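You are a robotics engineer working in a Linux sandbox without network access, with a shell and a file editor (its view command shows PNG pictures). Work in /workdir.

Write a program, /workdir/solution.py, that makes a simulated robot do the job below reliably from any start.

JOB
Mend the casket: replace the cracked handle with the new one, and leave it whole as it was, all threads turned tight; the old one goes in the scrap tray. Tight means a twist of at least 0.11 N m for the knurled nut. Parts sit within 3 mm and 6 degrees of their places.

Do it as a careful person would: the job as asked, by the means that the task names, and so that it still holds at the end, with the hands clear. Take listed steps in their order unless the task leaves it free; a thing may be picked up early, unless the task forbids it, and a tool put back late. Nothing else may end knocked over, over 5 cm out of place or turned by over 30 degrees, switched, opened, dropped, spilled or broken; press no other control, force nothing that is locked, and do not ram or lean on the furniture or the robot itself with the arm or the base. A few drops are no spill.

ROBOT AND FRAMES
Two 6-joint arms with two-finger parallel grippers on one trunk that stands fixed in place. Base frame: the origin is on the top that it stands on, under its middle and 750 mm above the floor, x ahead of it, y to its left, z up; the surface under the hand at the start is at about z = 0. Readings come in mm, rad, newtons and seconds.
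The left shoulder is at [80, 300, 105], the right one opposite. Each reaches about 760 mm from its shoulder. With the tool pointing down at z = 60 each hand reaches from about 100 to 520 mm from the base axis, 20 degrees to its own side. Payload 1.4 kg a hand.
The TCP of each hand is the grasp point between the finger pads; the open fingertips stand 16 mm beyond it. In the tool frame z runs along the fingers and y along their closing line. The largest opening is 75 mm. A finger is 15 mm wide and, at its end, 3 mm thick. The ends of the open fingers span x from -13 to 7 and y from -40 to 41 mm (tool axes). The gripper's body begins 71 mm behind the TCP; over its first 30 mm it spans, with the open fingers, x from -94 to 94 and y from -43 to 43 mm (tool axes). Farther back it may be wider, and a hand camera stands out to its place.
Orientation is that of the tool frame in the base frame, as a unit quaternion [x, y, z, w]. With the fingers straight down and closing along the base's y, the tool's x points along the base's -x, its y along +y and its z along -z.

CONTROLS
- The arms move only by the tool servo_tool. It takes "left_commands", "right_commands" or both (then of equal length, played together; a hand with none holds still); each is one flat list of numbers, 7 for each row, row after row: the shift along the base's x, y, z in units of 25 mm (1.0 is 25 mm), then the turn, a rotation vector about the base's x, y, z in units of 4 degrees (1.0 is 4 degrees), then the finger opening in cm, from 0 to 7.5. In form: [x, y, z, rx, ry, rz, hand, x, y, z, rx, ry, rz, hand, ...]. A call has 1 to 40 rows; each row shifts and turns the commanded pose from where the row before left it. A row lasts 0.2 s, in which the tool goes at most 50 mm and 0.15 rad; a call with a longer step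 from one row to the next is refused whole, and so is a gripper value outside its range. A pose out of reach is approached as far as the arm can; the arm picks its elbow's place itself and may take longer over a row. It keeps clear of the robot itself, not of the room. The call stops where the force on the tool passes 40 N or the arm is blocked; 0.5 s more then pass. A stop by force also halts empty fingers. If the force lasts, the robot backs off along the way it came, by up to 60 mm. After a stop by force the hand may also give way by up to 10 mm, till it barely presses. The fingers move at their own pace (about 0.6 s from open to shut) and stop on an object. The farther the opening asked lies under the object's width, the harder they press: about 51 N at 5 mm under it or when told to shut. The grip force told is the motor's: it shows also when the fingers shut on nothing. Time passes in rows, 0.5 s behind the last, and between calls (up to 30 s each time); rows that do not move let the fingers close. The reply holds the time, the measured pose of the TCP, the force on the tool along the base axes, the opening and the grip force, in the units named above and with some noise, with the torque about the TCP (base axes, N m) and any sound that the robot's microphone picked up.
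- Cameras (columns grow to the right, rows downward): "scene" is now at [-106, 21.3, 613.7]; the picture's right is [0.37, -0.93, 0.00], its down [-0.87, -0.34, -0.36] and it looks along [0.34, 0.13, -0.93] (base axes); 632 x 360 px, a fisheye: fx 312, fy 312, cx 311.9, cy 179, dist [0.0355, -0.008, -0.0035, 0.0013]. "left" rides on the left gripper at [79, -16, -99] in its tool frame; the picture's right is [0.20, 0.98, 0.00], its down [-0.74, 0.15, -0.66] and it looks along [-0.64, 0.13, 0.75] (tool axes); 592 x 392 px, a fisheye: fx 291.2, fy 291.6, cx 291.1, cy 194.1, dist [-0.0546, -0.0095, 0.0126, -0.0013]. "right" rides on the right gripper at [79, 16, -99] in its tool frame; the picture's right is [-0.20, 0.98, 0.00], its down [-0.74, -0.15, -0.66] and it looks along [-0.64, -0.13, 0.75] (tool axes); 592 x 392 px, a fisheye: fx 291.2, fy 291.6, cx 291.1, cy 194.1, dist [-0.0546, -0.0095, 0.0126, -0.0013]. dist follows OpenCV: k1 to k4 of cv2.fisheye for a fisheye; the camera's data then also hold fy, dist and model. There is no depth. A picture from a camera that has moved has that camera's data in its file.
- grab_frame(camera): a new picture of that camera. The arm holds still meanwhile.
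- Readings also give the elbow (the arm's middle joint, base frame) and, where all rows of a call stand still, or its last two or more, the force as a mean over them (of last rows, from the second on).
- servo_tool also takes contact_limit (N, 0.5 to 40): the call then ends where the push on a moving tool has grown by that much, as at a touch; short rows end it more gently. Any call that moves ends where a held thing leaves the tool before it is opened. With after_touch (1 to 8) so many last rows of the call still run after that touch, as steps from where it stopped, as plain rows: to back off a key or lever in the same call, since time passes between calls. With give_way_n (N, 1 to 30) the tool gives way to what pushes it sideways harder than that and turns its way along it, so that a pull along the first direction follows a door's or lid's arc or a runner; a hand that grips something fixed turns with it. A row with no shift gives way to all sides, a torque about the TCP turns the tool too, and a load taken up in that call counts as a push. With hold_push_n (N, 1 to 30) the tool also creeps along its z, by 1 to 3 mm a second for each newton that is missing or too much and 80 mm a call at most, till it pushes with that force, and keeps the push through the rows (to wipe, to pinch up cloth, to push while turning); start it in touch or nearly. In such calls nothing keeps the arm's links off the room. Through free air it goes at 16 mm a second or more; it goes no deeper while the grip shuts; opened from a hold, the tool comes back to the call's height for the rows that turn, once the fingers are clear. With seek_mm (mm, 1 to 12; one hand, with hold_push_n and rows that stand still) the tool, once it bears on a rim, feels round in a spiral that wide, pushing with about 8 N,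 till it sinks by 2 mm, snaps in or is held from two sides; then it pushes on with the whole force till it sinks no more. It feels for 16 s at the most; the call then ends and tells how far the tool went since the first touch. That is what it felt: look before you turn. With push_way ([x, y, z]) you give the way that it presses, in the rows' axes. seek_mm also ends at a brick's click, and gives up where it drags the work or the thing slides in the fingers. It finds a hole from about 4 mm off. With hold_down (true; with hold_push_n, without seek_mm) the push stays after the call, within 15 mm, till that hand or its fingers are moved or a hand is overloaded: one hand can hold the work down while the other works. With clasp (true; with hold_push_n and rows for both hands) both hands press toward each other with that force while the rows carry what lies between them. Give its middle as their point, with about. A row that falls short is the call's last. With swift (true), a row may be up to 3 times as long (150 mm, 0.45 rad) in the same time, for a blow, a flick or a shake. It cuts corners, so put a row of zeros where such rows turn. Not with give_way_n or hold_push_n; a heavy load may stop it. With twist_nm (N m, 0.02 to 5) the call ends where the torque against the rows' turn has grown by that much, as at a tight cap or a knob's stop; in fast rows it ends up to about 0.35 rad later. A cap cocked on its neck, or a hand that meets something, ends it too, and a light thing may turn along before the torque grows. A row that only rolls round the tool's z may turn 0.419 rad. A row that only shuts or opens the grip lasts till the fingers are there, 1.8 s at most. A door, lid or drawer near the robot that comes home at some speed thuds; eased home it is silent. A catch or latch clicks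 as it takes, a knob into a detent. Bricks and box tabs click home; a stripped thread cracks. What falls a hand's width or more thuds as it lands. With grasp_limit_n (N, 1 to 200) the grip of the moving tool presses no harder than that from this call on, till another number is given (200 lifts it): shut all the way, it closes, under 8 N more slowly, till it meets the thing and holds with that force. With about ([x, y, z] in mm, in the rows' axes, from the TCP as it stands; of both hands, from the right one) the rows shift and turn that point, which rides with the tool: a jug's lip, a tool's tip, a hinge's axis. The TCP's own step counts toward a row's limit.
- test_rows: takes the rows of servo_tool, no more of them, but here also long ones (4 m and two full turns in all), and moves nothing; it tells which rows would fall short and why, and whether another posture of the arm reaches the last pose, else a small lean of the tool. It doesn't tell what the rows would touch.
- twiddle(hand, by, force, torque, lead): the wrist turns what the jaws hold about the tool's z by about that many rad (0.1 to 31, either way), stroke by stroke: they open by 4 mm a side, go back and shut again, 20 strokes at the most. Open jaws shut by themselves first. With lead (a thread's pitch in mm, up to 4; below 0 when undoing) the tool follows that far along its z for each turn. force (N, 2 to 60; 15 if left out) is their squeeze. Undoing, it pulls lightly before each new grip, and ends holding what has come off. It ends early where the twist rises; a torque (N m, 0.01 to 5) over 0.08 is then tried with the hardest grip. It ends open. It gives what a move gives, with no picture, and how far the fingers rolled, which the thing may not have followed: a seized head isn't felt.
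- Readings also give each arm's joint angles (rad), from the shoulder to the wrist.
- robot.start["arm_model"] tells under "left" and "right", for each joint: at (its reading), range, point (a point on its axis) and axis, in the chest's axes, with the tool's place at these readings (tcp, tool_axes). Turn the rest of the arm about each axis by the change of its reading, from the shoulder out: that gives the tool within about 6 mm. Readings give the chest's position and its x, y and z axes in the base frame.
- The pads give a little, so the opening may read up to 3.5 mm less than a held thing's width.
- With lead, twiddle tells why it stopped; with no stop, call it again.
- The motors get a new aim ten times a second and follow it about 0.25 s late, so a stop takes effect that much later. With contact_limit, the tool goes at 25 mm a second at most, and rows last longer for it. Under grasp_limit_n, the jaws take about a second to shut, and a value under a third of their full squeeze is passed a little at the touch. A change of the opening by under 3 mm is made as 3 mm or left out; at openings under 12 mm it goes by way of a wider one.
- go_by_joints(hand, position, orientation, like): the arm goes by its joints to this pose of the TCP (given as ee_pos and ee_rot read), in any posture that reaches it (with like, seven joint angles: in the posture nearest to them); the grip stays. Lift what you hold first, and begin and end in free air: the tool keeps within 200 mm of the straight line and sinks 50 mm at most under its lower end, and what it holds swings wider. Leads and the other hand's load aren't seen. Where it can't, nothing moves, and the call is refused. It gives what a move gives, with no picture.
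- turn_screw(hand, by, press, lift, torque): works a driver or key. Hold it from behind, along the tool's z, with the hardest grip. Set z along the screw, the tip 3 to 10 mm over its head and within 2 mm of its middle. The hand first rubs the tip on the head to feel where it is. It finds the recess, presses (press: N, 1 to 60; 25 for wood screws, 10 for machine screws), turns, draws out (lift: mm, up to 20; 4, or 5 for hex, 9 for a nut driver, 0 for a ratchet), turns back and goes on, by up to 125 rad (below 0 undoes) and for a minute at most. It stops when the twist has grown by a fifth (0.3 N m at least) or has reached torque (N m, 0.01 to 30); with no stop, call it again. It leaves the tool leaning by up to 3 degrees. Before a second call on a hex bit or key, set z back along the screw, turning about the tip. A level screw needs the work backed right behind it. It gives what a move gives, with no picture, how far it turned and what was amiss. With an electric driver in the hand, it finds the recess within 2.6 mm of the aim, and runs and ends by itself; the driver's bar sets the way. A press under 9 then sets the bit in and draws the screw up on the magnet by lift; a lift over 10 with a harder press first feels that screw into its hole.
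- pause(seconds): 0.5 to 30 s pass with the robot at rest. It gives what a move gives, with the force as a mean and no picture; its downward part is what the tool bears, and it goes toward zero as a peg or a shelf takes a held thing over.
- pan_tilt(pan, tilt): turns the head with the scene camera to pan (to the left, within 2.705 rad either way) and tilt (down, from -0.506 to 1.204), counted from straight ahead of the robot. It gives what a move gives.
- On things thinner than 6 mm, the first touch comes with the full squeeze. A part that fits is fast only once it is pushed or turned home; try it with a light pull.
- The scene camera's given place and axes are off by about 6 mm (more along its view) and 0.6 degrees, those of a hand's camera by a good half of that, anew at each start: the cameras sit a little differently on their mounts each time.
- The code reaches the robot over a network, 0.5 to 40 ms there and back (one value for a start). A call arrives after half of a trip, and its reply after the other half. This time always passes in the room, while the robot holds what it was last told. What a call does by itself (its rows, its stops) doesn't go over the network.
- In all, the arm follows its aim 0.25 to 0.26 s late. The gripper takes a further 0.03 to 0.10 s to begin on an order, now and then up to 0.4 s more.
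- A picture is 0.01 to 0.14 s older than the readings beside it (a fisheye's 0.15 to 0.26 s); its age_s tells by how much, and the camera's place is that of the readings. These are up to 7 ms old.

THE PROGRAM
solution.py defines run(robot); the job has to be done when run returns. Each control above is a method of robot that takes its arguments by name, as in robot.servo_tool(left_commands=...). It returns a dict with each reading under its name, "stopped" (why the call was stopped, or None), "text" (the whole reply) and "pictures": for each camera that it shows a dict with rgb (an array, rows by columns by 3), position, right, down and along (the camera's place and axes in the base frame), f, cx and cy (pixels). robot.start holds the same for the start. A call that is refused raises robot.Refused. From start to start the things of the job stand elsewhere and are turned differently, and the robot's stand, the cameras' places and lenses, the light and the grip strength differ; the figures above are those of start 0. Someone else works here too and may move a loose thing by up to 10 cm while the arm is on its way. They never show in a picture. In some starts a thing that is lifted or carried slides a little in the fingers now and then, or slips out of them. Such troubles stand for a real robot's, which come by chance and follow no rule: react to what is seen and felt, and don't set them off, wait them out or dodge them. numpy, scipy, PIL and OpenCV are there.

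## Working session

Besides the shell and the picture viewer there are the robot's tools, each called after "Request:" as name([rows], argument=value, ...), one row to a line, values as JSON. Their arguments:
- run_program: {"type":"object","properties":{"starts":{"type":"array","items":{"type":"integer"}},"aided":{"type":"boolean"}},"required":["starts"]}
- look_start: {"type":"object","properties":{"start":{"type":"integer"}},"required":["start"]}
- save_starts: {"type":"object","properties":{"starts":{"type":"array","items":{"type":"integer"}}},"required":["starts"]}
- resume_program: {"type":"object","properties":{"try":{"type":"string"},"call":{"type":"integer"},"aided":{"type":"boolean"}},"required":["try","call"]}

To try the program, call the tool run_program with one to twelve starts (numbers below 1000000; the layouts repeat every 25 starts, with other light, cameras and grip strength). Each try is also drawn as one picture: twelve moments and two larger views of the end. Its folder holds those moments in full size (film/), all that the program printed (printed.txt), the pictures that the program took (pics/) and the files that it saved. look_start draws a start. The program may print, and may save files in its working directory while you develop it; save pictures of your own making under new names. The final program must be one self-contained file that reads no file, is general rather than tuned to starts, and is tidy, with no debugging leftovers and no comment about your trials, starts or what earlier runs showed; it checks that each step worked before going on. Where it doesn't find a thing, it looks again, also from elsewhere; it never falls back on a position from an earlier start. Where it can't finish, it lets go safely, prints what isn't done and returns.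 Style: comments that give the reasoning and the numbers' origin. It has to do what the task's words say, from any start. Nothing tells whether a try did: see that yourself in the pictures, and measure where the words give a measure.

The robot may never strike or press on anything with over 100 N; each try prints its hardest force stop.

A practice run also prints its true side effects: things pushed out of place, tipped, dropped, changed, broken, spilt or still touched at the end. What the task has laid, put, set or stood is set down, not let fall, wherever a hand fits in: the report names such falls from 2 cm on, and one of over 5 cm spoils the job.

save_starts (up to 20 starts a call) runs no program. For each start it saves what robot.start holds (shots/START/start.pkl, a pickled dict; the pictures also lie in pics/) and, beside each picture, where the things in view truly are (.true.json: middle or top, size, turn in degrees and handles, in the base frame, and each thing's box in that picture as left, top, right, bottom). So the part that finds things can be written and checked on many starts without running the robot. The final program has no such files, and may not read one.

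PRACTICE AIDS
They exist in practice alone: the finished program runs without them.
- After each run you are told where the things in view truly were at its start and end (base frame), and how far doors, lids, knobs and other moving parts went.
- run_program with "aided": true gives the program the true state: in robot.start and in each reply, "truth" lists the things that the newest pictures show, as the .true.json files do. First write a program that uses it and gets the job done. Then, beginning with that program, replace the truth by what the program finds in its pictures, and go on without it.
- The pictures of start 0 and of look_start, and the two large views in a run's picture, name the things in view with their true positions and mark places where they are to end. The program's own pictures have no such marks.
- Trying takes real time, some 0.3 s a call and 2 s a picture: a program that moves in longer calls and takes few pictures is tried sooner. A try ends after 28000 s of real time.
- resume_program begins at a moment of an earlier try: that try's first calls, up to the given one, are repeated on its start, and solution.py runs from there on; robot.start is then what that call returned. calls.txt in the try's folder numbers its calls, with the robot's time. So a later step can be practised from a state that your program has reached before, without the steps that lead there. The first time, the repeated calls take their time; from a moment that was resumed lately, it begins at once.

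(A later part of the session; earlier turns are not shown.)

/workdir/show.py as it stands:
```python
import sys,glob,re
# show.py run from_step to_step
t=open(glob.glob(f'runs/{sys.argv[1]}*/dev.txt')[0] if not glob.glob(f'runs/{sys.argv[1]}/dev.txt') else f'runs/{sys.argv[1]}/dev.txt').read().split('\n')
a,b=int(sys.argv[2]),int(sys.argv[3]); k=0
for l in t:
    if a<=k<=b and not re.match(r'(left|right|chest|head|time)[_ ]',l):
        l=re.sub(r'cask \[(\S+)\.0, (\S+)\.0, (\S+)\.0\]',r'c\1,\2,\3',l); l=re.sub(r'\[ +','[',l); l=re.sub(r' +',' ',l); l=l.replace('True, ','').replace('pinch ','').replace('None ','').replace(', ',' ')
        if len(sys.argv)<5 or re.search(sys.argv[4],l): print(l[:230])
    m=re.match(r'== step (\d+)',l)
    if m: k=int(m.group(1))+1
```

Request:
run_program(starts=[207,209,211,216,200,202,212,214,218,220,222,224], aided=true)

```text
start 207: the program ran to its end; ended at 590 s after 751 calls; force stops 0; side effects: none; picture: runs/032_start207/film.png
truly, at the start (base frame, mm): green casket middle [332.0, 116.0, 42.0], turned -84.0 degrees; new handle middle [154.0, 261.0, 18.0], turned -100.0 degrees; handle collar middle [325.0, 196.0, 71.0], turned -84.0 degrees; knurled nut middle [325.0, 196.0, 81.0], turned -84.0 degrees; knurled nut middle [342.0, 36.0, 81.0], turned -84.0 degrees; cracked handle middle [333.0, 116.0, 79.0], turned -84.0 degrees; scrap tray top [245.0, 417.0, 4.0], turned -90.0 degrees; red box bag middle [395.0, -330.0, 56.0], turned -90.0 degrees; corner guard middle [352.0, -138.0, 21.0], turned 180.0 degrees; leaflet middle [576.0, 199.0, 133.0], turned -79.0 degrees; corner guard middle [292.0, -138.0, 21.0], turned 180.0 degrees; leather rosette middle [417.0, -105.0, 27.0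], turned -90.0 degrees; scrap tray middle [245.0, 417.0, 13.0], turned -90.0 degrees; peg board middle [357.0, -105.0, 15.0], turned -90.0 degrees; leaflet middle [639.0, -330.0, 133.0], turned -90.0 degrees; corner guard middle [352.0, -72.0, 21.0], turned 90.0 degrees
truly, at the end (base frame, mm): green casket middle [332.0, 116.0, 42.0], turned -84.0 degrees; new handle middle [220.0, 214.0, 18.0], turned -97.0 degrees; handle collar middle [290.0, 162.0, 66.0], turned -83.0 degrees; handle collar middle [300.0, 63.0, 66.0], turned -84.0 degrees; knurled nut middle [364.0, 170.0, 69.0], turned -63.0 degrees; knurled nut middle [374.0, 70.0, 69.0], turned -103.0 degrees; cracked handle middle [244.0, 418.0, 22.0], turned 1.0 degrees; scrap tray top [245.0, 417.0, 4.0], turned -90.0 degrees; red box bag middle [395.0, -330.0, 56.0], turned -90.0 degrees; scrap tray middle [245.0, 417.0, 13.0], turned -90.0 degrees; corner guard middle [292.0, -138.0, 21.0], turned 180.0 degrees; corner guard middle [352.0, -138.0, 21.0], turned 180.0 degrees; corner guard middle [292.0, -72.0, 21.0], turned 90.0 degrees; masking frame middle [355.0, -700.0, 16.0], turned 0.0 degrees; frame rest middle [355.0, -700.0, 6.0], turned 0.0 degrees; leaflet middle [576.0, 199.0, 133.0], turned -79.0 degrees
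Trouble: the left arm was stopped: stopped in row 14 (left hand): the held thing left the tool; the commanded
Trouble: the fingers are 0 mm apart, not 17
Trouble: the fingers are 0 mm apart, not 17
Trouble: the new handle has slid in the fingers
Trouble: the new handle has slid in the fingers
FAILED 6 fitting the new handle
FAILED 6 fitting the new handle
real 450 cpu 36 calls 752

start 209: the program ran to its end; ended at 1146 s after 792 calls; force stops 0; side effects: none; picture: runs/032_start209/film.png
truly, at the start (base frame, mm): green casket middle [357.0, 20.0, 42.0], turned -91.0 degrees; new handle middle [169.0, 99.0, 18.0], turned 137.0 degrees; handle collar middle [360.0, 100.0, 71.0], turned -91.0 degrees; handle collar middle [357.0, -60.0, 71.0], turned -91.0 degrees; knurled nut middle [360.0, 100.0, 81.0], turned -91.0 degrees; knurled nut middle [357.0, -60.0, 81.0], turned -91.0 degrees; cracked handle middle [359.0, 20.0, 79.0], turned -91.0 degrees; scrap tray top [245.0, 317.0, 4.0], turned -90.0 degrees; corner guard middle [352.0, -238.0, 21.0], turned 180.0 degrees; leather rosette middle [417.0, -205.0, 27.0], turned -90.0 degrees; red box bag middle [395.0, -430.0, 56.0], turned -90.0 degrees; peg board middle [357.0, -205.0, 15.0], turned -90.0 degrees; corner guard middle [292.0, -238.0, 21.0], turned 180.0 degrees; corner guard middle [352.0, -172.0, 21.0], turned 90.0 degrees; scrap tray middle [245.0, 317.0, 13.0], turned -90.0 degrees; corner guard middle [292.0, -172.0, 21.0], turned 90.0 degrees
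truly, at the end (base frame, mm): green casket middle [353.0, 26.0, 42.0], turned -96.0 degrees; new handle middle [355.0, 25.0, 79.0], turned 84.0 degrees; handle collar middle [363.0, 106.0, 71.0], turned -100.0 degrees; handle collar middle [346.0, -53.0, 71.0], turned -95.0 degrees; knurled nut middle [363.0, 106.0, 81.0], turned -128.0 degrees; knurled nut middle [346.0, -53.0, 81.0], turned -174.0 degrees; cracked handle middle [240.0, 319.0, 22.0], turned 0.0 degrees; scrap tray top [245.0, 317.0, 4.0], turned -90.0 degrees; red box bag middle [395.0, -430.0, 56.0], turned -90.0 degrees; black spindle nut middle [290.0, 460.0, 8.0], turned -90.0 degrees; beeswax stick middle [370.0, 470.0, 28.0], turned -82.0 degrees; scrap tray middle [245.0, 317.0, 13.0], turned -90.0 degrees; felt buff middle [310.0, 540.0, 9.0], turned -90.0 degrees; corner guard middle [292.0, -238.0, 21.0], turned 180.0 degrees; orange guide nut middle [390.0, 545.0, 8.0], turned -90.0 degrees; corner guard middle [352.0, -238.0, 21.0], turned 180.0 degrees
== step 11 done at call 792
real 891 cpu 33 calls 793

start 211: the program ran to its end; ended at 1232 s after 852 calls; force stops 0; side effects: none; picture: runs/032_start211/film.png
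truly, at the start (base frame, mm): green casket middle [378.0, 59.0, 42.0], turned -88.0 degrees; new handle middle [167.0, 48.0, 18.0], turned -169.0 degrees; handle collar middle [377.0, 139.0, 71.0], turned -88.0 degrees; handle collar middle [382.0, -21.0, 71.0], turned -88.0 degrees; knurled nut middle [377.0, 139.0, 81.0], turned -88.0 degrees; knurled nut middle [382.0, -21.0, 81.0], turned -88.0 degrees; cracked handle middle [379.0, 59.0, 79.0], turned -88.0 degrees; scrap tray top [245.0, 317.0, 4.0], turned -90.0 degrees; corner guard middle [352.0, -238.0, 21.0], turned 180.0 degrees; leather rosette middle [417.0, -205.0, 27.0], turned -90.0 degrees; peg board middle [357.0, -205.0, 15.0], turned -90.0 degrees; red box bag middle [395.0, -430.0, 56.0], turned -90.0 degrees; corner guard middle [292.0, -238.0, 21.0], turned 180.0 degrees; corner guard middle [352.0, -172.0, 21.0], turned 90.0 degrees; scrap tray middle [245.0, 317.0, 13.0], turned -90.0 degrees; corner guard middle [292.0, -172.0, 21.0], turned 90.0 degrees
truly, at the end (base frame, mm): green casket middle [373.0, 63.0, 42.0], turned -90.0 degrees; new handle middle [374.0, 63.0, 79.0], turned 91.0 degrees; handle collar middle [373.0, 143.0, 71.0], turned -90.0 degrees; handle collar middle [375.0, -16.0, 71.0], turned -89.0 degrees; knurled nut middle [374.0, 143.0, 81.0], turned -125.0 degrees; knurled nut middle [375.0, -17.0, 81.0], turned -134.0 degrees; cracked handle middle [243.0, 317.0, 22.0], turned 0.0 degrees; scrap tray top [245.0, 317.0, 4.0], turned -90.0 degrees; red box bag middle [395.0, -430.0, 56.0], turned -90.0 degrees; black spindle nut middle [290.0, 460.0, 8.0], turned -90.0 degrees; beeswax stick middle [370.0, 470.0, 28.0], turned -82.0 degrees; brass spacer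 middle [215.0, 465.0, 6.0], turned -90.0 degrees; scrap tray middle [245.0, 317.0, 13.0], turned -90.0 degrees; felt buff middle [310.0, 540.0, 9.0], turned -90.0 degrees; corner guard middle [292.0, -238.0, 21.0], turned 180.0 degrees; corner guard middle [352.0, -238.0, 21.0], turned 180.0 degrees
== step 11 done at call 852
real 827 cpu 34 calls 853

start 216: the program ran to its end; ended at 959 s after 658 calls; force stops 0; side effects: none; picture: runs/032_start216/film.png
truly, at the start (base frame, mm): green casket middle [373.0, 259.0, 42.0], turned -106.0 degrees; new handle middle [208.0, 19.0, 18.0], turned 19.0 degrees; handle collar middle [396.0, 336.0, 71.0], turned -106.0 degrees; handle collar middle [352.0, 182.0, 71.0], turned -106.0 degrees; knurled nut middle [396.0, 336.0, 81.0], turned -106.0 degrees; knurled nut middle [352.0, 182.0, 81.0], turned -106.0 degrees; cracked handle middle [374.0, 259.0, 79.0], turned -106.0 degrees; scrap tray top [200.0, 207.0, 4.0], turned -169.0 degrees; red box bag middle [395.0, -330.0, 56.0], turned -90.0 degrees; corner guard middle [352.0, -138.0, 21.0], turned 180.0 degrees; leaflet middle [592.0, 202.0, 133.0], turned -92.0 degrees; corner guard middle [292.0, -138.0, 21.0], turned 180.0 degrees; leather rosette middle [417.0, -105.0, 27.0], turned -90.0 degrees; peg board middle [357.0, -105.0, 15.0], turned -90.0 degrees; leaflet middle [639.0, -330.0, 133.0], turned -90.0 degrees; scrap tray middle [200.0, 207.0, 13.0], turned -169.0 degrees
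truly, at the end (base frame, mm): green casket middle [373.0, 260.0, 42.0], turned -106.0 degrees; new handle middle [376.0, 260.0, 79.0], turned -106.0 degrees; handle collar middle [396.0, 336.0, 71.0], turned -106.0 degrees; handle collar middle [353.0, 183.0, 71.0], turned -107.0 degrees; knurled nut middle [397.0, 336.0, 81.0], turned -154.0 degrees; knurled nut middle [353.0, 182.0, 81.0], turned -154.0 degrees; cracked handle middle [201.0, 207.0, 22.0], turned -79.0 degrees; scrap tray top [200.0, 207.0, 4.0], turned -169.0 degrees; red box bag middle [395.0, -330.0, 56.0], turned -90.0 degrees; black spindle nut middle [290.0, 560.0, 8.0], turned -90.0 degrees; beeswax stick middle [370.0, 570.0, 28.0], turned -82.0 degrees; scrap tray middle [200.0, 207.0, 13.0], turned -169.0 degrees; felt buff middle [310.0, 640.0, 9.0], turned -90.0 degrees; steel collar middle [145.0, 590.0, 5.0], turned -90.0 degrees; grooved burnisher middle [220.0, 645.0, 16.0], turned -90.0 degrees; corner guard middle [292.0, -138.0, 21.0], turned 180.0 degrees
== step 11 done at call 658
real 675 cpu 28 calls 659

start 200: the program ran to its end; ended at 840 s after 584 calls; force stops 0; side effects: none; picture: runs/032_start200/film.png
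truly, at the start (base frame, mm): green casket middle [201.0, 122.0, 42.0], turned -92.0 degrees; new handle middle [387.0, 112.0, 18.0], turned 56.0 degrees; handle collar middle [199.0, 42.0, 71.0], turned -92.0 degrees; knurled nut middle [205.0, 202.0, 81.0], turned -92.0 degrees; knurled nut middle [199.0, 42.0, 81.0], turned -92.0 degrees; cracked handle middle [202.0, 122.0, 79.0], turned -92.0 degrees; scrap tray top [245.0, 367.0, 4.0], turned -90.0 degrees; red box bag middle [395.0, -380.0, 56.0], turned -90.0 degrees; corner guard middle [352.0, -188.0, 21.0], turned 180.0 degrees; leather rosette middle [417.0, -155.0, 27.0], turned -90.0 degrees; corner guard middle [292.0, -188.0, 21.0], turned 180.0 degrees; peg board middle [357.0, -155.0, 15.0], turned -90.0 degrees; scrap tray middle [245.0, 367.0, 13.0], turned -90.0 degrees; corner guard middle [352.0, -122.0, 21.0], turned 90.0 degrees; corner guard middle [292.0, -122.0, 21.0], turned 90.0 degrees; beeswax stick middle [370.0, 520.0, 28.0], turned -82.0 degrees
truly, at the end (base frame, mm): green casket middle [201.0, 121.0, 42.0], turned -92.0 degrees; new handle middle [202.0, 121.0, 79.0], turned -92.0 degrees; handle collar middle [206.0, 202.0, 71.0], turned -92.0 degrees; handle collar middle [199.0, 42.0, 71.0], turned -94.0 degrees; knurled nut middle [206.0, 201.0, 81.0], turned -126.0 degrees; knurled nut middle [200.0, 41.0, 81.0], turned -123.0 degrees; cracked handle middle [240.0, 367.0, 22.0], turned 0.0 degrees; scrap tray top [245.0, 367.0, 4.0], turned -90.0 degrees; red box bag middle [395.0, -380.0, 56.0], turned -90.0 degrees; scrap tray middle [245.0, 367.0, 13.0], turned -90.0 degrees; black spindle nut middle [290.0, 510.0, 8.0], turned -90.0 degrees; beeswax stick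 middle [370.0, 520.0, 28.0], turned -82.0 degrees; felt buff middle [310.0, 590.0, 9.0], turned -90.0 degrees; corner guard middle [292.0, -188.0, 21.0], turned 180.0 degrees; orange guide nut middle [390.0, 595.0, 8.0], turned -90.0 degrees; corner guard middle [352.0, -188.0, 21.0], turned 180.0 degrees
== step 11 done at call 584
real 589 cpu 25 calls 585

start 202: the program ran to its end; ended at 891 s after 618 calls; force stops 0; side effects: none; picture: runs/032_start202/film.png
truly, at the start (base frame, mm): green casket middle [312.0, 130.0, 42.0], turned -62.0 degrees; new handle middle [289.0, -91.0, 18.0], turned 166.0 degrees; handle collar middle [277.0, 201.0, 71.0], turned -62.0 degrees; handle collar middle [351.0, 60.0, 71.0], turned -62.0 degrees; knurled nut middle [277.0, 201.0, 81.0], turned -62.0 degrees; knurled nut middle [351.0, 60.0, 81.0], turned -62.0 degrees; cracked handle middle [314.0, 131.0, 79.0], turned -62.0 degrees; scrap tray top [245.0, 317.0, 4.0], turned -90.0 degrees; corner guard middle [352.0, -238.0, 21.0], turned 180.0 degrees; leather rosette middle [417.0, -205.0, 27.0], turned -90.0 degrees; peg board middle [357.0, -205.0, 15.0], turned -90.0 degrees; corner guard middle [292.0, -238.0, 21.0], turned 180.0 degrees; red box bag middle [395.0, -430.0, 56.0], turned -90.0 degrees; corner guard middle [352.0, -172.0, 21.0], turned 90.0 degrees; scrap tray middle [245.0, 317.0, 13.0], turned -90.0 degrees; corner guard middle [292.0, -172.0, 21.0], turned 90.0 degrees
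truly, at the end (base frame, mm): green casket middle [311.0, 131.0, 42.0], turned -63.0 degrees; new handle middle [311.0, 132.0, 79.0], turned 117.0 degrees; handle collar middle [275.0, 203.0, 71.0], turned -61.0 degrees; handle collar middle [348.0, 60.0, 71.0], turned -61.0 degrees; knurled nut middle [276.0, 203.0, 81.0], turned -103.0 degrees; knurled nut middle [348.0, 60.0, 81.0], turned -102.0 degrees; cracked handle middle [245.0, 317.0, 22.0], turned 0.0 degrees; scrap tray top [245.0, 317.0, 4.0], turned -90.0 degrees; red box bag middle [395.0, -430.0, 56.0], turned -90.0 degrees; black spindle nut middle [290.0, 460.0, 8.0], turned -90.0 degrees; beeswax stick middle [370.0, 470.0, 28.0], turned -82.0 degrees; scrap tray middle [245.0, 317.0, 13.0], turned -90.0 degrees; felt buff middle [310.0, 540.0, 9.0], turned -90.0 degrees; corner guard middle [292.0, -238.0, 21.0], turned 180.0 degrees; orange guide nut middle [390.0, 545.0, 8.0], turned -90.0 degrees; corner guard middle [352.0, -238.0, 21.0], turned 180.0 degrees
== step 11 done at call 618
real 630 cpu 26 calls 619

start 212: the program ran to its end; ended at 1020 s after 708 calls; force stops 0; side effects: none; picture: runs/032_start212/film.png
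truly, at the start (base frame, mm): green casket middle [330.0, 68.0, 42.0], turned -93.0 degrees; new handle middle [171.0, 141.0, 18.0], turned -125.0 degrees; handle collar middle [337.0, 148.0, 71.0], turned -93.0 degrees; knurled nut middle [337.0, 148.0, 81.0], turned -93.0 degrees; knurled nut middle [327.0, -12.0, 81.0], turned -93.0 degrees; cracked handle middle [332.0, 68.0, 79.0], turned -93.0 degrees; scrap tray top [245.0, 317.0, 4.0], turned -90.0 degrees; corner guard middle [352.0, -238.0, 21.0], turned 180.0 degrees; leather rosette middle [417.0, -205.0, 27.0], turned -90.0 degrees; peg board middle [357.0, -205.0, 15.0], turned -90.0 degrees; red box bag middle [395.0, -430.0, 56.0], turned -90.0 degrees; corner guard middle [292.0, -238.0, 21.0], turned 180.0 degrees; corner guard middle [352.0, -172.0, 21.0], turned 90.0 degrees; scrap tray middle [245.0, 317.0, 13.0], turned -90.0 degrees; corner guard middle [292.0, -172.0, 21.0], turned 90.0 degrees; beeswax stick middle [370.0, 470.0, 28.0], turned -82.0 degrees
truly, at the end (base frame, mm): green casket middle [331.0, 69.0, 42.0], turned -94.0 degrees; new handle middle [332.0, 68.0, 79.0], turned -94.0 degrees; handle collar middle [337.0, 149.0, 71.0], turned -96.0 degrees; handle collar middle [326.0, -10.0, 71.0], turned -92.0 degrees; knurled nut middle [338.0, 148.0, 81.0], turned -138.0 degrees; knurled nut middle [326.0, -11.0, 81.0], turned -129.0 degrees; cracked handle middle [245.0, 318.0, 22.0], turned 1.0 degrees; scrap tray top [245.0, 317.0, 4.0], turned -90.0 degrees; red box bag middle [395.0, -430.0, 56.0], turned -90.0 degrees; black spindle nut middle [290.0, 460.0, 8.0], turned -90.0 degrees; beeswax stick middle [370.0, 470.0, 28.0], turned -82.0 degrees; scrap tray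 middle [245.0, 317.0, 13.0], turned -90.0 degrees; felt buff middle [310.0, 540.0, 9.0], turned -90.0 degrees; corner guard middle [292.0, -238.0, 21.0], turned 180.0 degrees; corner guard middle [352.0, -238.0, 21.0], turned 180.0 degrees; orange guide nut middle [390.0, 545.0, 8.0], turned -90.0 degrees
== step 11 done at call 708
real 837 cpu 27 calls 709

start 214: the program ran to its end; ended at 860 s after 597 calls; force stops 0; side effects: none; picture: runs/032_start214/film.png
truly, at the start (base frame, mm): green casket middle [360.0, 110.0, 42.0], turned -118.0 degrees; new handle middle [330.0, -89.0, 18.0], turned 169.0 degrees; handle collar middle [399.0, 180.0, 71.0], turned -118.0 degrees; knurled nut middle [399.0, 180.0, 81.0], turned -118.0 degrees; knurled nut middle [323.0, 39.0, 81.0], turned -118.0 degrees; cracked handle middle [361.0, 109.0, 79.0], turned -118.0 degrees; scrap tray top [245.0, 317.0, 4.0], turned -90.0 degrees; corner guard middle [352.0, -238.0, 21.0], turned 180.0 degrees; leather rosette middle [417.0, -205.0, 27.0], turned -90.0 degrees; peg board middle [357.0, -205.0, 15.0], turned -90.0 degrees; corner guard middle [292.0, -238.0, 21.0], turned 180.0 degrees; red box bag middle [395.0, -430.0, 56.0], turned -90.0 degrees; corner guard middle [352.0, -172.0, 21.0], turned 90.0 degrees; scrap tray middle [245.0, 317.0, 13.0], turned -90.0 degrees; corner guard middle [292.0, -172.0, 21.0], turned 90.0 degrees; beeswax stick middle [370.0, 470.0, 28.0], turned -82.0 degrees
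truly, at the end (base frame, mm): green casket middle [361.0, 109.0, 42.0], turned -119.0 degrees; new handle middle [364.0, 109.0, 79.0], turned -119.0 degrees; handle collar middle [401.0, 178.0, 71.0], turned -119.0 degrees; handle collar middle [324.0, 39.0, 71.0], turned -120.0 degrees; knurled nut middle [401.0, 178.0, 81.0], turned -157.0 degrees; knurled nut middle [324.0, 38.0, 81.0], turned -155.0 degrees; cracked handle middle [245.0, 318.0, 22.0], turned -180.0 degrees; scrap tray top [245.0, 317.0, 4.0], turned -90.0 degrees; red box bag middle [395.0, -430.0, 56.0], turned -90.0 degrees; black spindle nut middle [290.0, 460.0, 8.0], turned -90.0 degrees; beeswax stick middle [370.0, 470.0, 28.0], turned -82.0 degrees; scrap tray middle [245.0, 317.0, 13.0], turned -90.0 degrees; brass spacer middle [215.0, 465.0, 6.0], turned -90.0 degrees; felt buff middle [310.0, 540.0, 9.0], turned -90.0 degrees; corner guard middle [292.0, -238.0, 21.0], turned 180.0 degrees; corner guard middle [352.0, -238.0, 21.0], turned 180.0 degrees
== step 11 done at call 597
real 612 cpu 26 calls 598

start 218: the program ran to its end; ended at 998 s after 694 calls; force stops 0; side effects: none; picture: runs/032_start218/film.png
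truly, at the start (base frame, mm): green casket middle [376.0, 132.0, 42.0], turned -119.0 degrees; new handle middle [311.0, -73.0, 18.0], turned -174.0 degrees; handle collar middle [416.0, 201.0, 71.0], turned -119.0 degrees; handle collar middle [338.0, 61.0, 71.0], turned -119.0 degrees; knurled nut middle [416.0, 201.0, 81.0], turned -119.0 degrees; knurled nut middle [338.0, 61.0, 81.0], turned -119.0 degrees; cracked handle middle [377.0, 131.0, 79.0], turned -119.0 degrees; scrap tray top [245.0, 317.0, 4.0], turned -90.0 degrees; corner guard middle [352.0, -238.0, 21.0], turned 180.0 degrees; leather rosette middle [417.0, -205.0, 27.0], turned -90.0 degrees; peg board middle [357.0, -205.0, 15.0], turned -90.0 degrees; red box bag middle [395.0, -430.0, 56.0], turned -90.0 degrees; corner guard middle [292.0, -238.0, 21.0], turned 180.0 degrees; corner guard middle [352.0, -172.0, 21.0], turned 90.0 degrees; scrap tray middle [245.0, 317.0, 13.0], turned -90.0 degrees; corner guard middle [292.0, -172.0, 21.0], turned 90.0 degrees
truly, at the end (base frame, mm): green casket middle [376.0, 133.0, 42.0], turned -119.0 degrees; new handle middle [377.0, 132.0, 79.0], turned 61.0 degrees; handle collar middle [416.0, 201.0, 71.0], turned -120.0 degrees; handle collar middle [338.0, 62.0, 71.0], turned -121.0 degrees; knurled nut middle [417.0, 202.0, 81.0], turned -167.0 degrees; knurled nut middle [339.0, 62.0, 81.0], turned -165.0 degrees; cracked handle middle [244.0, 319.0, 22.0], turned -180.0 degrees; scrap tray top [245.0, 317.0, 4.0], turned -90.0 degrees; red box bag middle [395.0, -430.0, 56.0], turned -90.0 degrees; black spindle nut middle [290.0, 460.0, 8.0], turned -90.0 degrees; beeswax stick middle [370.0, 470.0, 28.0], turned -82.0 degrees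; scrap tray middle [245.0, 317.0, 13.0], turned -90.0 degrees; felt buff middle [310.0, 540.0, 9.0], turned -90.0 degrees; corner guard middle [292.0, -238.0, 21.0], turned 180.0 degrees; corner guard middle [352.0, -238.0, 21.0], turned 180.0 degrees; orange guide nut middle [390.0, 545.0, 8.0], turned -90.0 degrees
== step 11 done at call 694
real 707 cpu 28 calls 695

start 220: the program ran to its end; ended at 952 s after 664 calls; force stops 0; side effects: none; picture: runs/032_start220/film.png
truly, at the start (base frame, mm): green casket middle [231.0, 79.0, 42.0], turned -88.0 degrees; new handle middle [367.0, -116.0, 18.0], turned -13.0 degrees; knurled nut middle [229.0, 159.0, 81.0], turned -88.0 degrees; knurled nut middle [235.0, -1.0, 81.0], turned -88.0 degrees; cracked handle middle [232.0, 79.0, 79.0], turned -88.0 degrees; scrap tray top [245.0, 267.0, 4.0], turned -90.0 degrees; leather rosette middle [417.0, -255.0, 27.0], turned -90.0 degrees; corner guard middle [352.0, -288.0, 21.0], turned 180.0 degrees; peg board middle [357.0, -255.0, 15.0], turned -90.0 degrees; corner guard middle [352.0, -222.0, 21.0], turned 90.0 degrees; corner guard middle [292.0, -288.0, 21.0], turned 180.0 degrees; beeswax stick middle [370.0, 420.0, 28.0], turned -82.0 degrees; corner guard middle [292.0, -222.0, 21.0], turned 90.0 degrees; scrap tray middle [245.0, 267.0, 13.0], turned -90.0 degrees; black spindle nut middle [290.0, 410.0, 8.0], turned -90.0 degrees; red box bag middle [395.0, -480.0, 56.0], turned -90.0 degrees
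truly, at the end (base frame, mm): green casket middle [230.0, 79.0, 42.0], turned -87.0 degrees; new handle middle [232.0, 79.0, 79.0], turned -87.0 degrees; handle collar middle [235.0, 0.0, 71.0], turned -87.0 degrees; knurled nut middle [228.0, 159.0, 81.0], turned -143.0 degrees; knurled nut middle [236.0, -1.0, 81.0], turned -146.0 degrees; cracked handle middle [242.0, 268.0, 22.0], turned 0.0 degrees; scrap tray top [245.0, 267.0, 4.0], turned -90.0 degrees; beeswax stick middle [370.0, 420.0, 28.0], turned -82.0 degrees; black spindle nut middle [290.0, 410.0, 8.0], turned -90.0 degrees; red box bag middle [395.0, -480.0, 56.0], turned -90.0 degrees; corner guard middle [292.0, -288.0, 21.0], turned 180.0 degrees; brass spacer middle [215.0, 415.0, 6.0], turned -90.0 degrees; felt buff middle [310.0, 490.0, 9.0], turned -90.0 degrees; corner guard middle [352.0, -288.0, 21.0], turned 180.0 degrees; grooved burnisher middle [220.0, 495.0, 16.0], turned -90.0 degrees; orange guide nut middle [390.0, 495.0, 8.0], turned -90.0 degrees
== step 11 done at call 664
real 677 cpu 27 calls 665

start 222: the program ran to its end; ended at 1046 s after 740 calls; force stops 0; side effects: none; picture: runs/032_start222/film.png
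truly, at the start (base frame, mm): green casket middle [323.0, 122.0, 42.0], turned -97.0 degrees; new handle middle [258.0, -90.0, 18.0], turned 2.0 degrees; handle collar middle [334.0, 201.0, 71.0], turned -97.0 degrees; knurled nut middle [334.0, 201.0, 81.0], turned -97.0 degrees; knurled nut middle [315.0, 42.0, 81.0], turned -97.0 degrees; cracked handle middle [324.0, 122.0, 79.0], turned -97.0 degrees; scrap tray top [245.0, 317.0, 4.0], turned -90.0 degrees; corner guard middle [352.0, -238.0, 21.0], turned 180.0 degrees; leather rosette middle [417.0, -205.0, 27.0], turned -90.0 degrees; peg board middle [357.0, -205.0, 15.0], turned -90.0 degrees; red box bag middle [395.0, -430.0, 56.0], turned -90.0 degrees; corner guard middle [292.0, -238.0, 21.0], turned 180.0 degrees; corner guard middle [352.0, -172.0, 21.0], turned 90.0 degrees; scrap tray middle [245.0, 317.0, 13.0], turned -90.0 degrees; corner guard middle [292.0, -172.0, 21.0], turned 90.0 degrees; beeswax stick middle [370.0, 470.0, 28.0], turned -82.0 degrees
truly, at the end (base frame, mm): green casket middle [321.0, 121.0, 42.0], turned -97.0 degrees; new handle middle [323.0, 121.0, 79.0], turned -97.0 degrees; handle collar middle [333.0, 200.0, 71.0], turned -98.0 degrees; handle collar middle [312.0, 42.0, 71.0], turned -99.0 degrees; knurled nut middle [333.0, 200.0, 81.0], turned 56.0 degrees; knurled nut middle [312.0, 41.0, 81.0], turned -159.0 degrees; cracked handle middle [241.0, 318.0, 22.0], turned 0.0 degrees; scrap tray top [245.0, 317.0, 4.0], turned -90.0 degrees; red box bag middle [395.0, -430.0, 56.0], turned -90.0 degrees; black spindle nut middle [290.0, 460.0, 8.0], turned -90.0 degrees; beeswax stick middle [370.0, 470.0, 28.0], turned -82.0 degrees; scrap tray middle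 [245.0, 317.0, 13.0], turned -90.0 degrees; felt buff middle [310.0, 540.0, 9.0], turned -90.0 degrees; corner guard middle [292.0, -238.0, 21.0], turned 180.0 degrees; corner guard middle [352.0, -238.0, 21.0], turned 180.0 degrees; orange guide nut middle [390.0, 545.0, 8.0], turned -90.0 degrees
Trouble: the fingers are 0 mm apart, not 24
Trouble in letting go: the left arm was stopped: stopped in row 1 (left hand): the held thing left the tool; t
Trouble: the left arm was stopped: stopped in row 15 (left hand): the held thing left the tool; the commanded
== step 11 done at call 740
real 726 cpu 32 calls 741

start 224: the program ran to its end; ended at 885 s after 618 calls; force stops 0; side effects: none; picture: runs/032_start224/film.png
truly, at the start (base frame, mm): green casket middle [212.0, 105.0, 42.0], turned -44.0 degrees; new handle middle [260.0, -83.0, 18.0], turned -4.0 degrees; knurled nut middle [155.0, 161.0, 81.0], turned -44.0 degrees; knurled nut middle [271.0, 50.0, 81.0], turned -44.0 degrees; cracked handle middle [213.0, 106.0, 79.0], turned -44.0 degrees; scrap tray top [245.0, 317.0, 4.0], turned -90.0 degrees; corner guard middle [352.0, -238.0, 21.0], turned 180.0 degrees; leather rosette middle [417.0, -205.0, 27.0], turned -90.0 degrees; peg board middle [357.0, -205.0, 15.0], turned -90.0 degrees; red box bag middle [395.0, -430.0, 56.0], turned -90.0 degrees; corner guard middle [292.0, -238.0, 21.0], turned 180.0 degrees; corner guard middle [352.0, -172.0, 21.0], turned 90.0 degrees; scrap tray middle [245.0, 317.0, 13.0], turned -90.0 degrees; corner guard middle [292.0, -172.0, 21.0], turned 90.0 degrees; beeswax stick middle [370.0, 470.0, 28.0], turned -82.0 degrees; black spindle nut middle [290.0, 460.0, 8.0], turned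 -90.0 degrees
truly, at the end (base frame, mm): green casket middle [212.0, 104.0, 42.0], turned -44.0 degrees; new handle middle [213.0, 105.0, 79.0], turned -44.0 degrees; handle collar middle [270.0, 51.0, 71.0], turned -43.0 degrees; knurled nut middle [155.0, 161.0, 81.0], turned -84.0 degrees; knurled nut middle [270.0, 50.0, 81.0], turned -82.0 degrees; cracked handle middle [243.0, 318.0, 22.0], turned 1.0 degrees; scrap tray top [245.0, 317.0, 4.0], turned -90.0 degrees; red box bag middle [395.0, -430.0, 56.0], turned -90.0 degrees; black spindle nut middle [290.0, 460.0, 8.0], turned -90.0 degrees; beeswax stick middle [370.0, 470.0, 28.0], turned -82.0 degrees; scrap tray middle [245.0, 317.0, 13.0], turned -90.0 degrees; felt buff middle [310.0, 540.0, 9.0], turned -90.0 degrees; corner guard middle [292.0, -238.0, 21.0], turned 180.0 degrees; corner guard middle [352.0, -238.0, 21.0], turned 180.0 degrees; orange guide nut middle [390.0, 545.0, 8.0], turned -90.0 degrees; peg board middle [357.0, -205.0, 15.0], turned -90.0 degrees
== step 11 done at call 618
real 649 cpu 26 calls 619
```

```bash
cd /workdir; python3 show.py 032_start207 5 7 | cut -c1-200 | head -150; cat runs/032_start207/calls.txt | grep -v test_rows | tail -120 | cut -c1-170
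```

```text
 plan 0 [-1.47 0.07 0. 0. 0. ] [284.91 415.57 0.07]
237 t364 fix (391 11 2 2) [2. -2.3 113.6] w 43.6 F [4.5 -4.2 1.4] Mz 0.06 c330,117,42 -84.0 0 cra[0 1 80]-84/0
242 t370 fix (407 20 1 2) [0.1 -1.3 128.3] w 17.9 F [-5.2 3.9 -3.3] Mz 0.03 c330,117,42 -84.0 0 cra[-1 0 118]-84/0
 measure tray 0 0.53 0.8 [242.07 426.41 -0.01 0. ]
 tray close [236.72 422.99 -0. ] 1.0
 sink 3 2.9 lag 20 band 18
 sink 3 0.3 lag 27 band 18
 sink 3 0.3 lag 33 band 18
 sink 3 0.5 lag 30 band 18
 sink 3 0.6 lag 34 band 18
 sink 3 0.8 lag 31 band 18
 sink 3 0.7 lag 37 band 18
 scrapped at [236.79 423.48 3.71]
== step 5 done at call 259
 measure new handle 62.0 0.63 0.81 [149.93 265.21 1.4 0.92]
 measure new handle 0 0.91 0.83 [150.03 265.04 1.4 0.7 ]
 plan 0 [1.4 1.4 -0.3 0.3 46. ] [225.15 215.48 1.4 ]
 measure new handle 0 0.67 0.85 [146.18 264.35 1.4 4.14]
 sink 3 1.6 lag 23 band 14
 sink 3 2.7 lag 22 band 14
 sink 3 3.1 lag 15 band 14
 sink 3 0.6 lag 24 band 14
 sink 3 0.7 lag 25 band 14
 sink 3 0.6 lag 30 band 14
 sink 3 0.9 lag 28 band 14
 sink 3 0.9 lag 27 band 14
 sink 3 0.8 lag 29 band 14
 measure new handle 62.0 0.57 0.38 [212.63 226.78 1.56 19.02]
 measure new handle 0 0.86 0.76 [228.85 212.39 1.48 -0.57]
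 plan 0 [1.48 -1.47 0. 0. -28. ] [328.84 119.94 -1.47]
 measure new handle 0 0.98 0.89 [227.21 212.48 1.49 -1.36]
 sink 12.6 -3.0 lag 64 band 25
 sink 15.6 -0.9 lag 63 band 25
 sink 16.5 -0.5 lag 70 band 25
Trouble: the fingers are 0 mm apart not 17
 measure new handle 62.0 0.55 0.46 [208.89 210.21 1.37 21.15]
 measure new handle 0 0.81 0.88 [228.48 213.12 1.46 1.27]
 plan 0 [1.46 -1.47 0. 0. -28. ] [328.84 119.94 -1.47]
 measure new handle 0 0.96 0.88 [229.74 213.67 1.47 -0.96]
 sink 12.2 -3.4 lag 61 band 29
 sink 12.2 -3.3 lag 66 band 29
 sink 12.2 -3.3 lag 69 band 29
 sink 15.5 -0.8 lag 62 band 29
 sink 15.5 -0.8 lag 63 band 29
 sink 15.5 -1.0 lag 65 band 29
 sink 15.5 -0.9 lag 69 band 29
 sink 16.4 -1.1 lag 68 band 29
Trouble: the fingers are 0 mm apart not 17
 measure new handle 62.0 0.55 0.43 [210.21 211.4 1.35 21.63]
 measure new handle 0 0.82 0.9 [228.81 213.19 1.47 0.36]
 plan 0 [1.47 -1.47 0. 0. -28. ] [328.84 119.94 -1.47]
 measure new handle 62.0 0.54 0.28 [229.56 165.19 1.51 37.4 ]
 measure new handle 0 0.96 0.88 [229.21 213.59 1.47 -1.9 ]
 sink 2.9 -2.3 lag 41 band 37
 sink 2.9 -1.5 lag 42 band 37
 sink 2.9 -0.7 lag 43 band 37
 sink 2.9 -0.2 lag 45 band 37
 sink 2.9 0.3 lag 43 band 37
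 sink 2.9 0.8 lag 46 band 37
 sink 2.1 5.0 lag 9 band 37
 sink -2.9 -1.2 lag 19 band 7
 sink -2.9 -2.5 lag 17 band 7
Trouble: the new handle has slid in the fingers
704 t537 fix (442 16 1 2) [-77. -105.3 117.9] w 17.8 F [-3.1 0.7 -2.3] Mz 0.01 c332,116,42 -84.0 0 new[-107 -97 114]-97/0
 sink -3.7 -2.2 lag 17 band 7
 sink -3.7 -3.1 lag 18 band 7
708 t540 fix (447 17 1 2) [-77.5 -105.3 121.9] w 17.8 F [2. -2.1 1.6] Mz 0.03 c332,116,42 -84.0 0 new[-107 -97 118]-96/1
 sink 3 0.0 lag 28 band 28
 sink 3 0.1 lag 33 band 28
 sink 3 0.1 lag 35 band 28
 sink 3 0.3 lag 31 band 28
 sink 3 0.3 lag 37 band 28
 sink 3 0.2 lag 39 band 28
 measure new handle 62.0 0.58 0.46 [192.97 214.29 1.37 21.87]
 measure new handle 0 0.89 0.84 [210.64 216.94 1.46 0.51]
 plan 0 [-1.68 -1.47 0. 0. -28. ] [329.11 120. -1.47]
 measure new handle 0 0.97 0.82 [211.64 215.18 1.46 -1.17]
 sink -5.5 -5.6 lag 13 band 11
Trouble: the new handle has slid in the fingers
737 t576 fix (221 18 2 2) [-132.2 -97.8 117.9] w 18.0 F [-1.8 1.3 -3.5] Mz -0.05 c332,116,42 -84.0 0 new[-109 -102 114]-97/1
 sink -4.3 -4.2 lag 14 band 11
740 t578 fix (212 19 1 2) [-132.2 -98.3 121.9] w 17.9 F [1. -0.8 -0.2] Mz 0.02 c332,116,42 -84.0 0 new[-109 -102 118]-97/1
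 sink 3 3.6 lag 18 band 17
 sink 3 0.4 lag 27 band 17
 sink 3 0.4 lag 25 band 17
 sink 3 0.4 lag 28 band 17
 sink 3 0.4 lag 21 band 17
 sink 3 0.4 lag 27 band 17
 sink 3 0.6 lag 31 band 17
FAILED 6 fitting the new handle
real 450 cpu 36 calls 752

623 431.4 s servo_tool
624 432.2 s servo_tool
625 432.9 s servo_tool
626 433.6 s servo_tool
627 434.4 s servo_tool
628 435.3 s servo_tool
629 437.9 s servo_tool
630 442.0 s servo_tool
631 443.0 s pause
632 443.1 s grab_frame
635 449.0 s servo_tool
636 450.1 s pause
637 450.1 s grab_frame
638 451.6 s servo_tool
639 453.4 s servo_tool
640 454.3 s servo_tool
641 455.2 s servo_tool
642 456.2 s servo_tool
643 458.3 s servo_tool
644 460.6 s servo_tool
645 463.2 s servo_tool
646 464.1 s servo_tool
647 464.9 s servo_tool
648 465.8 s servo_tool
649 467.9 s servo_tool
650 468.7 s go_by_joints
651 473.0 s servo_tool
652 474.1 s pause
653 474.1 s grab_frame
656 480.0 s servo_tool
657 481.1 s pause
658 481.1 s grab_frame
659 482.6 s servo_tool
660 484.1 s servo_tool
661 485.0 s servo_tool
662 486.0 s servo_tool
663 486.9 s servo_tool
664 489.0 s servo_tool
665 489.8 s servo_tool
666 490.5 s servo_tool
667 492.8 s servo_tool
668 493.6 s servo_tool
669 494.3 s servo_tool
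670 495.0 s servo_tool
671 497.6 s servo_tool
672 498.5 s servo_tool
673 499.2 s servo_tool
674 500.2 s servo_tool
675 502.3 s servo_tool
676 503.1 s go_by_joints
677 507.4 s servo_tool
678 508.4 s pause
679 508.5 s grab_frame
682 514.5 s servo_tool
683 515.5 s pause
684 515.5 s grab_frame
685 517.4 s servo_tool
686 519.1 s servo_tool
687 520.0 s servo_tool
688 521.0 s servo_tool
689 521.9 s servo_tool
690 523.0 s servo_tool
691 523.8 s servo_tool
692 524.5 s servo_tool
693 525.2 s servo_tool
694 526.0 s servo_tool
695 526.7 s servo_tool
696 527.9 s servo_tool
697 529.1 s servo_tool
698 529.8 s servo_tool
699 530.7 s servo_tool
700 531.8 s pause
701 531.8 s grab_frame
702 536.3 s servo_tool
703 537.3 s pause
704 537.3 s grab_frame
705 538.6 s servo_tool
706 539.4 s servo_tool
707 540.4 s pause
708 540.5 s grab_frame
709 542.1 s servo_tool
710 543.3 s servo_tool
711 544.0 s servo_tool
712 544.7 s servo_tool
713 545.5 s servo_tool
714 546.2 s servo_tool
715 546.9 s servo_tool
716 547.7 s servo_tool
717 549.4 s servo_tool
718 551.8 s servo_tool
719 552.5 s go_by_joints
720 556.9 s servo_tool
721 557.9 s pause
722 557.9 s grab_frame
726 562.5 s servo_tool
727 563.5 s pause
728 563.5 s grab_frame
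729 565.5 s servo_tool
730 567.0 s servo_tool
731 568.3 s servo_tool
732 569.3 s servo_tool
733 570.3 s pause
734 570.3 s grab_frame
735 574.8 s servo_tool
736 575.9 s pause
737 575.9 s grab_frame
738 577.4 s servo_tool
739 578.4 s pause
740 578.4 s grab_frame
741 580.1 s servo_tool
742 581.2 s servo_tool
743 582.4 s servo_tool
744 583.2 s servo_tool
745 583.9 s servo_tool
746 584.8 s servo_tool
747 585.6 s servo_tool
748 586.3 s servo_tool
749 587.0 s servo_tool
750 588.0 s servo_tool
751 590.3 s servo_tool
```

View /workdir/runs/032_start207/film.png

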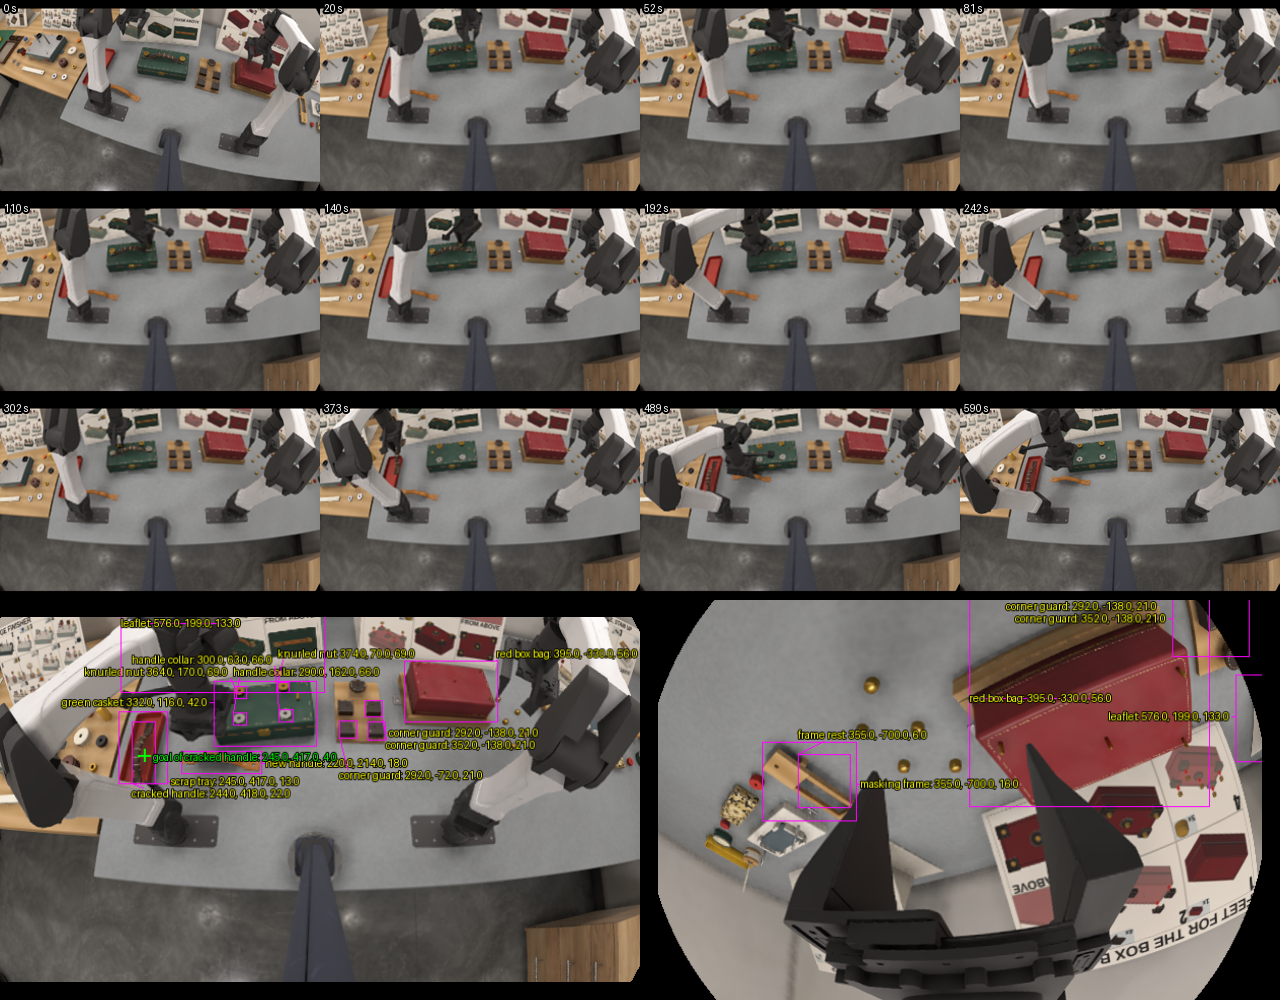

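```bash
cd /workdir; grep -n "Trouble\|== step" runs/032_start207/dev.txt | cut -c1-260; grep -n "Trouble\|== step" runs/032_start222/dev.txt | cut -c1-260; cat src/z_dev.py | head -24 | cut -c1-260; ls runs/032_start207/pics | tail -30
```

```text
4:== step 0 done at call 12
46:== step 1 done at call 82
75:Trouble: the left arm was stopped: stopped in row 14 (left hand): the held thing left the tool; the commanded pose is now the measured one
99:== step 2 done at call 175
116:== step 3 done at call 200
138:== step 4 done at call 230
152:== step 5 done at call 259
173:Trouble: the fingers are 0 mm apart, not 17
186:Trouble: the fingers are 0 mm apart, not 17
201:Trouble: the new handle has slid in the fingers
217:Trouble: the new handle has slid in the fingers
4:== step 0 done at call 12
31:Trouble: the fingers are 0 mm apart, not 24
32:Trouble in letting go: the left arm was stopped: stopped in row 1 (left hand): the held thing left the tool; the commanded pose is now the measured one
41:Trouble: the left arm was stopped: stopped in row 15 (left hand): the held thing left the tool; the commanded pose is now the measured one
68:== step 1 done at call 124
110:== step 2 done at call 193
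136:== step 3 done at call 229
159:== step 4 done at call 260
179:== step 5 done at call 296
250:== step 6 done at call 376
332:== step 7 done at call 458
405:== step 8 done at call 534
496:== step 9 done at call 652
555:== step 10 done at call 738
556:== step 11 done at call 740
import pickle, time, traceback, os, sys
np.set_printoptions(precision=2, suppress=True, linewidth=250)
class Logged:
    def __init__(s, robot):
        s._r = robot; s.log = [('start', {}, {k: v for k, v in robot.start.items()})]; s.start = robot.start; s.Refused = robot.Refused
    def __getattr__(s, name):
        f = getattr(s._r, name)
        def g(**kw):
            t = time.time(); r = f(**kw); s.log.append((name, kw, dict(r, real=time.time() - t)))
            if 'heard' in r['text'] or 'sound' in r['text']: print('SOUND', len(s.log) - 1, [l for l in r['text'].split('\n') if 'heard' in l or 'sound' in l])
            return r
        return g
def note(*a): print('   ', *a)
def report(job, tag, ok):
    a, T = job.arm, job.tracker; tag = tag or [n for n in (sys._getframe(k).f_code.co_name for k in (2, 3)) if n != 'h'][0]
    tr = [t for t in a.reply.get('truth', []) if 'centre' in t]
    c = [t for t in tr if t['name'] == 'green casket']
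    s = ''
    if c:
        f = [*c[0]['centre'][:2], T.casket[2] + wrap(2 * (np.radians(c[0]['yaw']) - T.casket[2])) / 2]
        s = f"cask {c[0]['centre']} {c[0]['yaw']} {c[0]['tilt']} " + ' '.join(f"{t['name'].split()[0 if 'handle' in t['name'][4:] else 1][:3]}{local(f, t['centre']).round().astype(int)}{t['yaw']:.0f}/{t['tilt']}" for t in tr if t['name'] in ('knurled nut', 'ha
    print(f"{len(job.robot.log) - 1 + job.base} t{a.reply['time_s']:.0f} {tag}", '' if ok is None else (bool(ok), *np.round(T.quality).astype(int).tolist()), 'pinch', local(T.casket, a.frame()[0]).round(1), 'w', a.width, 'F', a.force, 'Mz', a.moment[2], s)
    if ok is not None:
        job.robot.log[-1][2]['meta'] = dict(tag=tag, casket=T.casket.copy(), offsets=a.offsets.copy(), q=a.q.copy(), width=a.width, eye=a.eye, truth=tr, side=a.side, held=job.held)
651_left.json
651_left.png
672_left.json
672_left.png
677_left.json
677_left.png
694_left.json
694_left.png
699_left.json
699_left.png
721_left.json
721_left.png
727_left.json
727_left.png
744_left.json
744_left.png
747_left.json
747_left.png
751_left.json
751_left.png
766_left.json
766_left.png
772_left.json
772_left.png
778_left.json
778_left.png
782_left.json
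782_left.png
785_left.json
785_left.png
```

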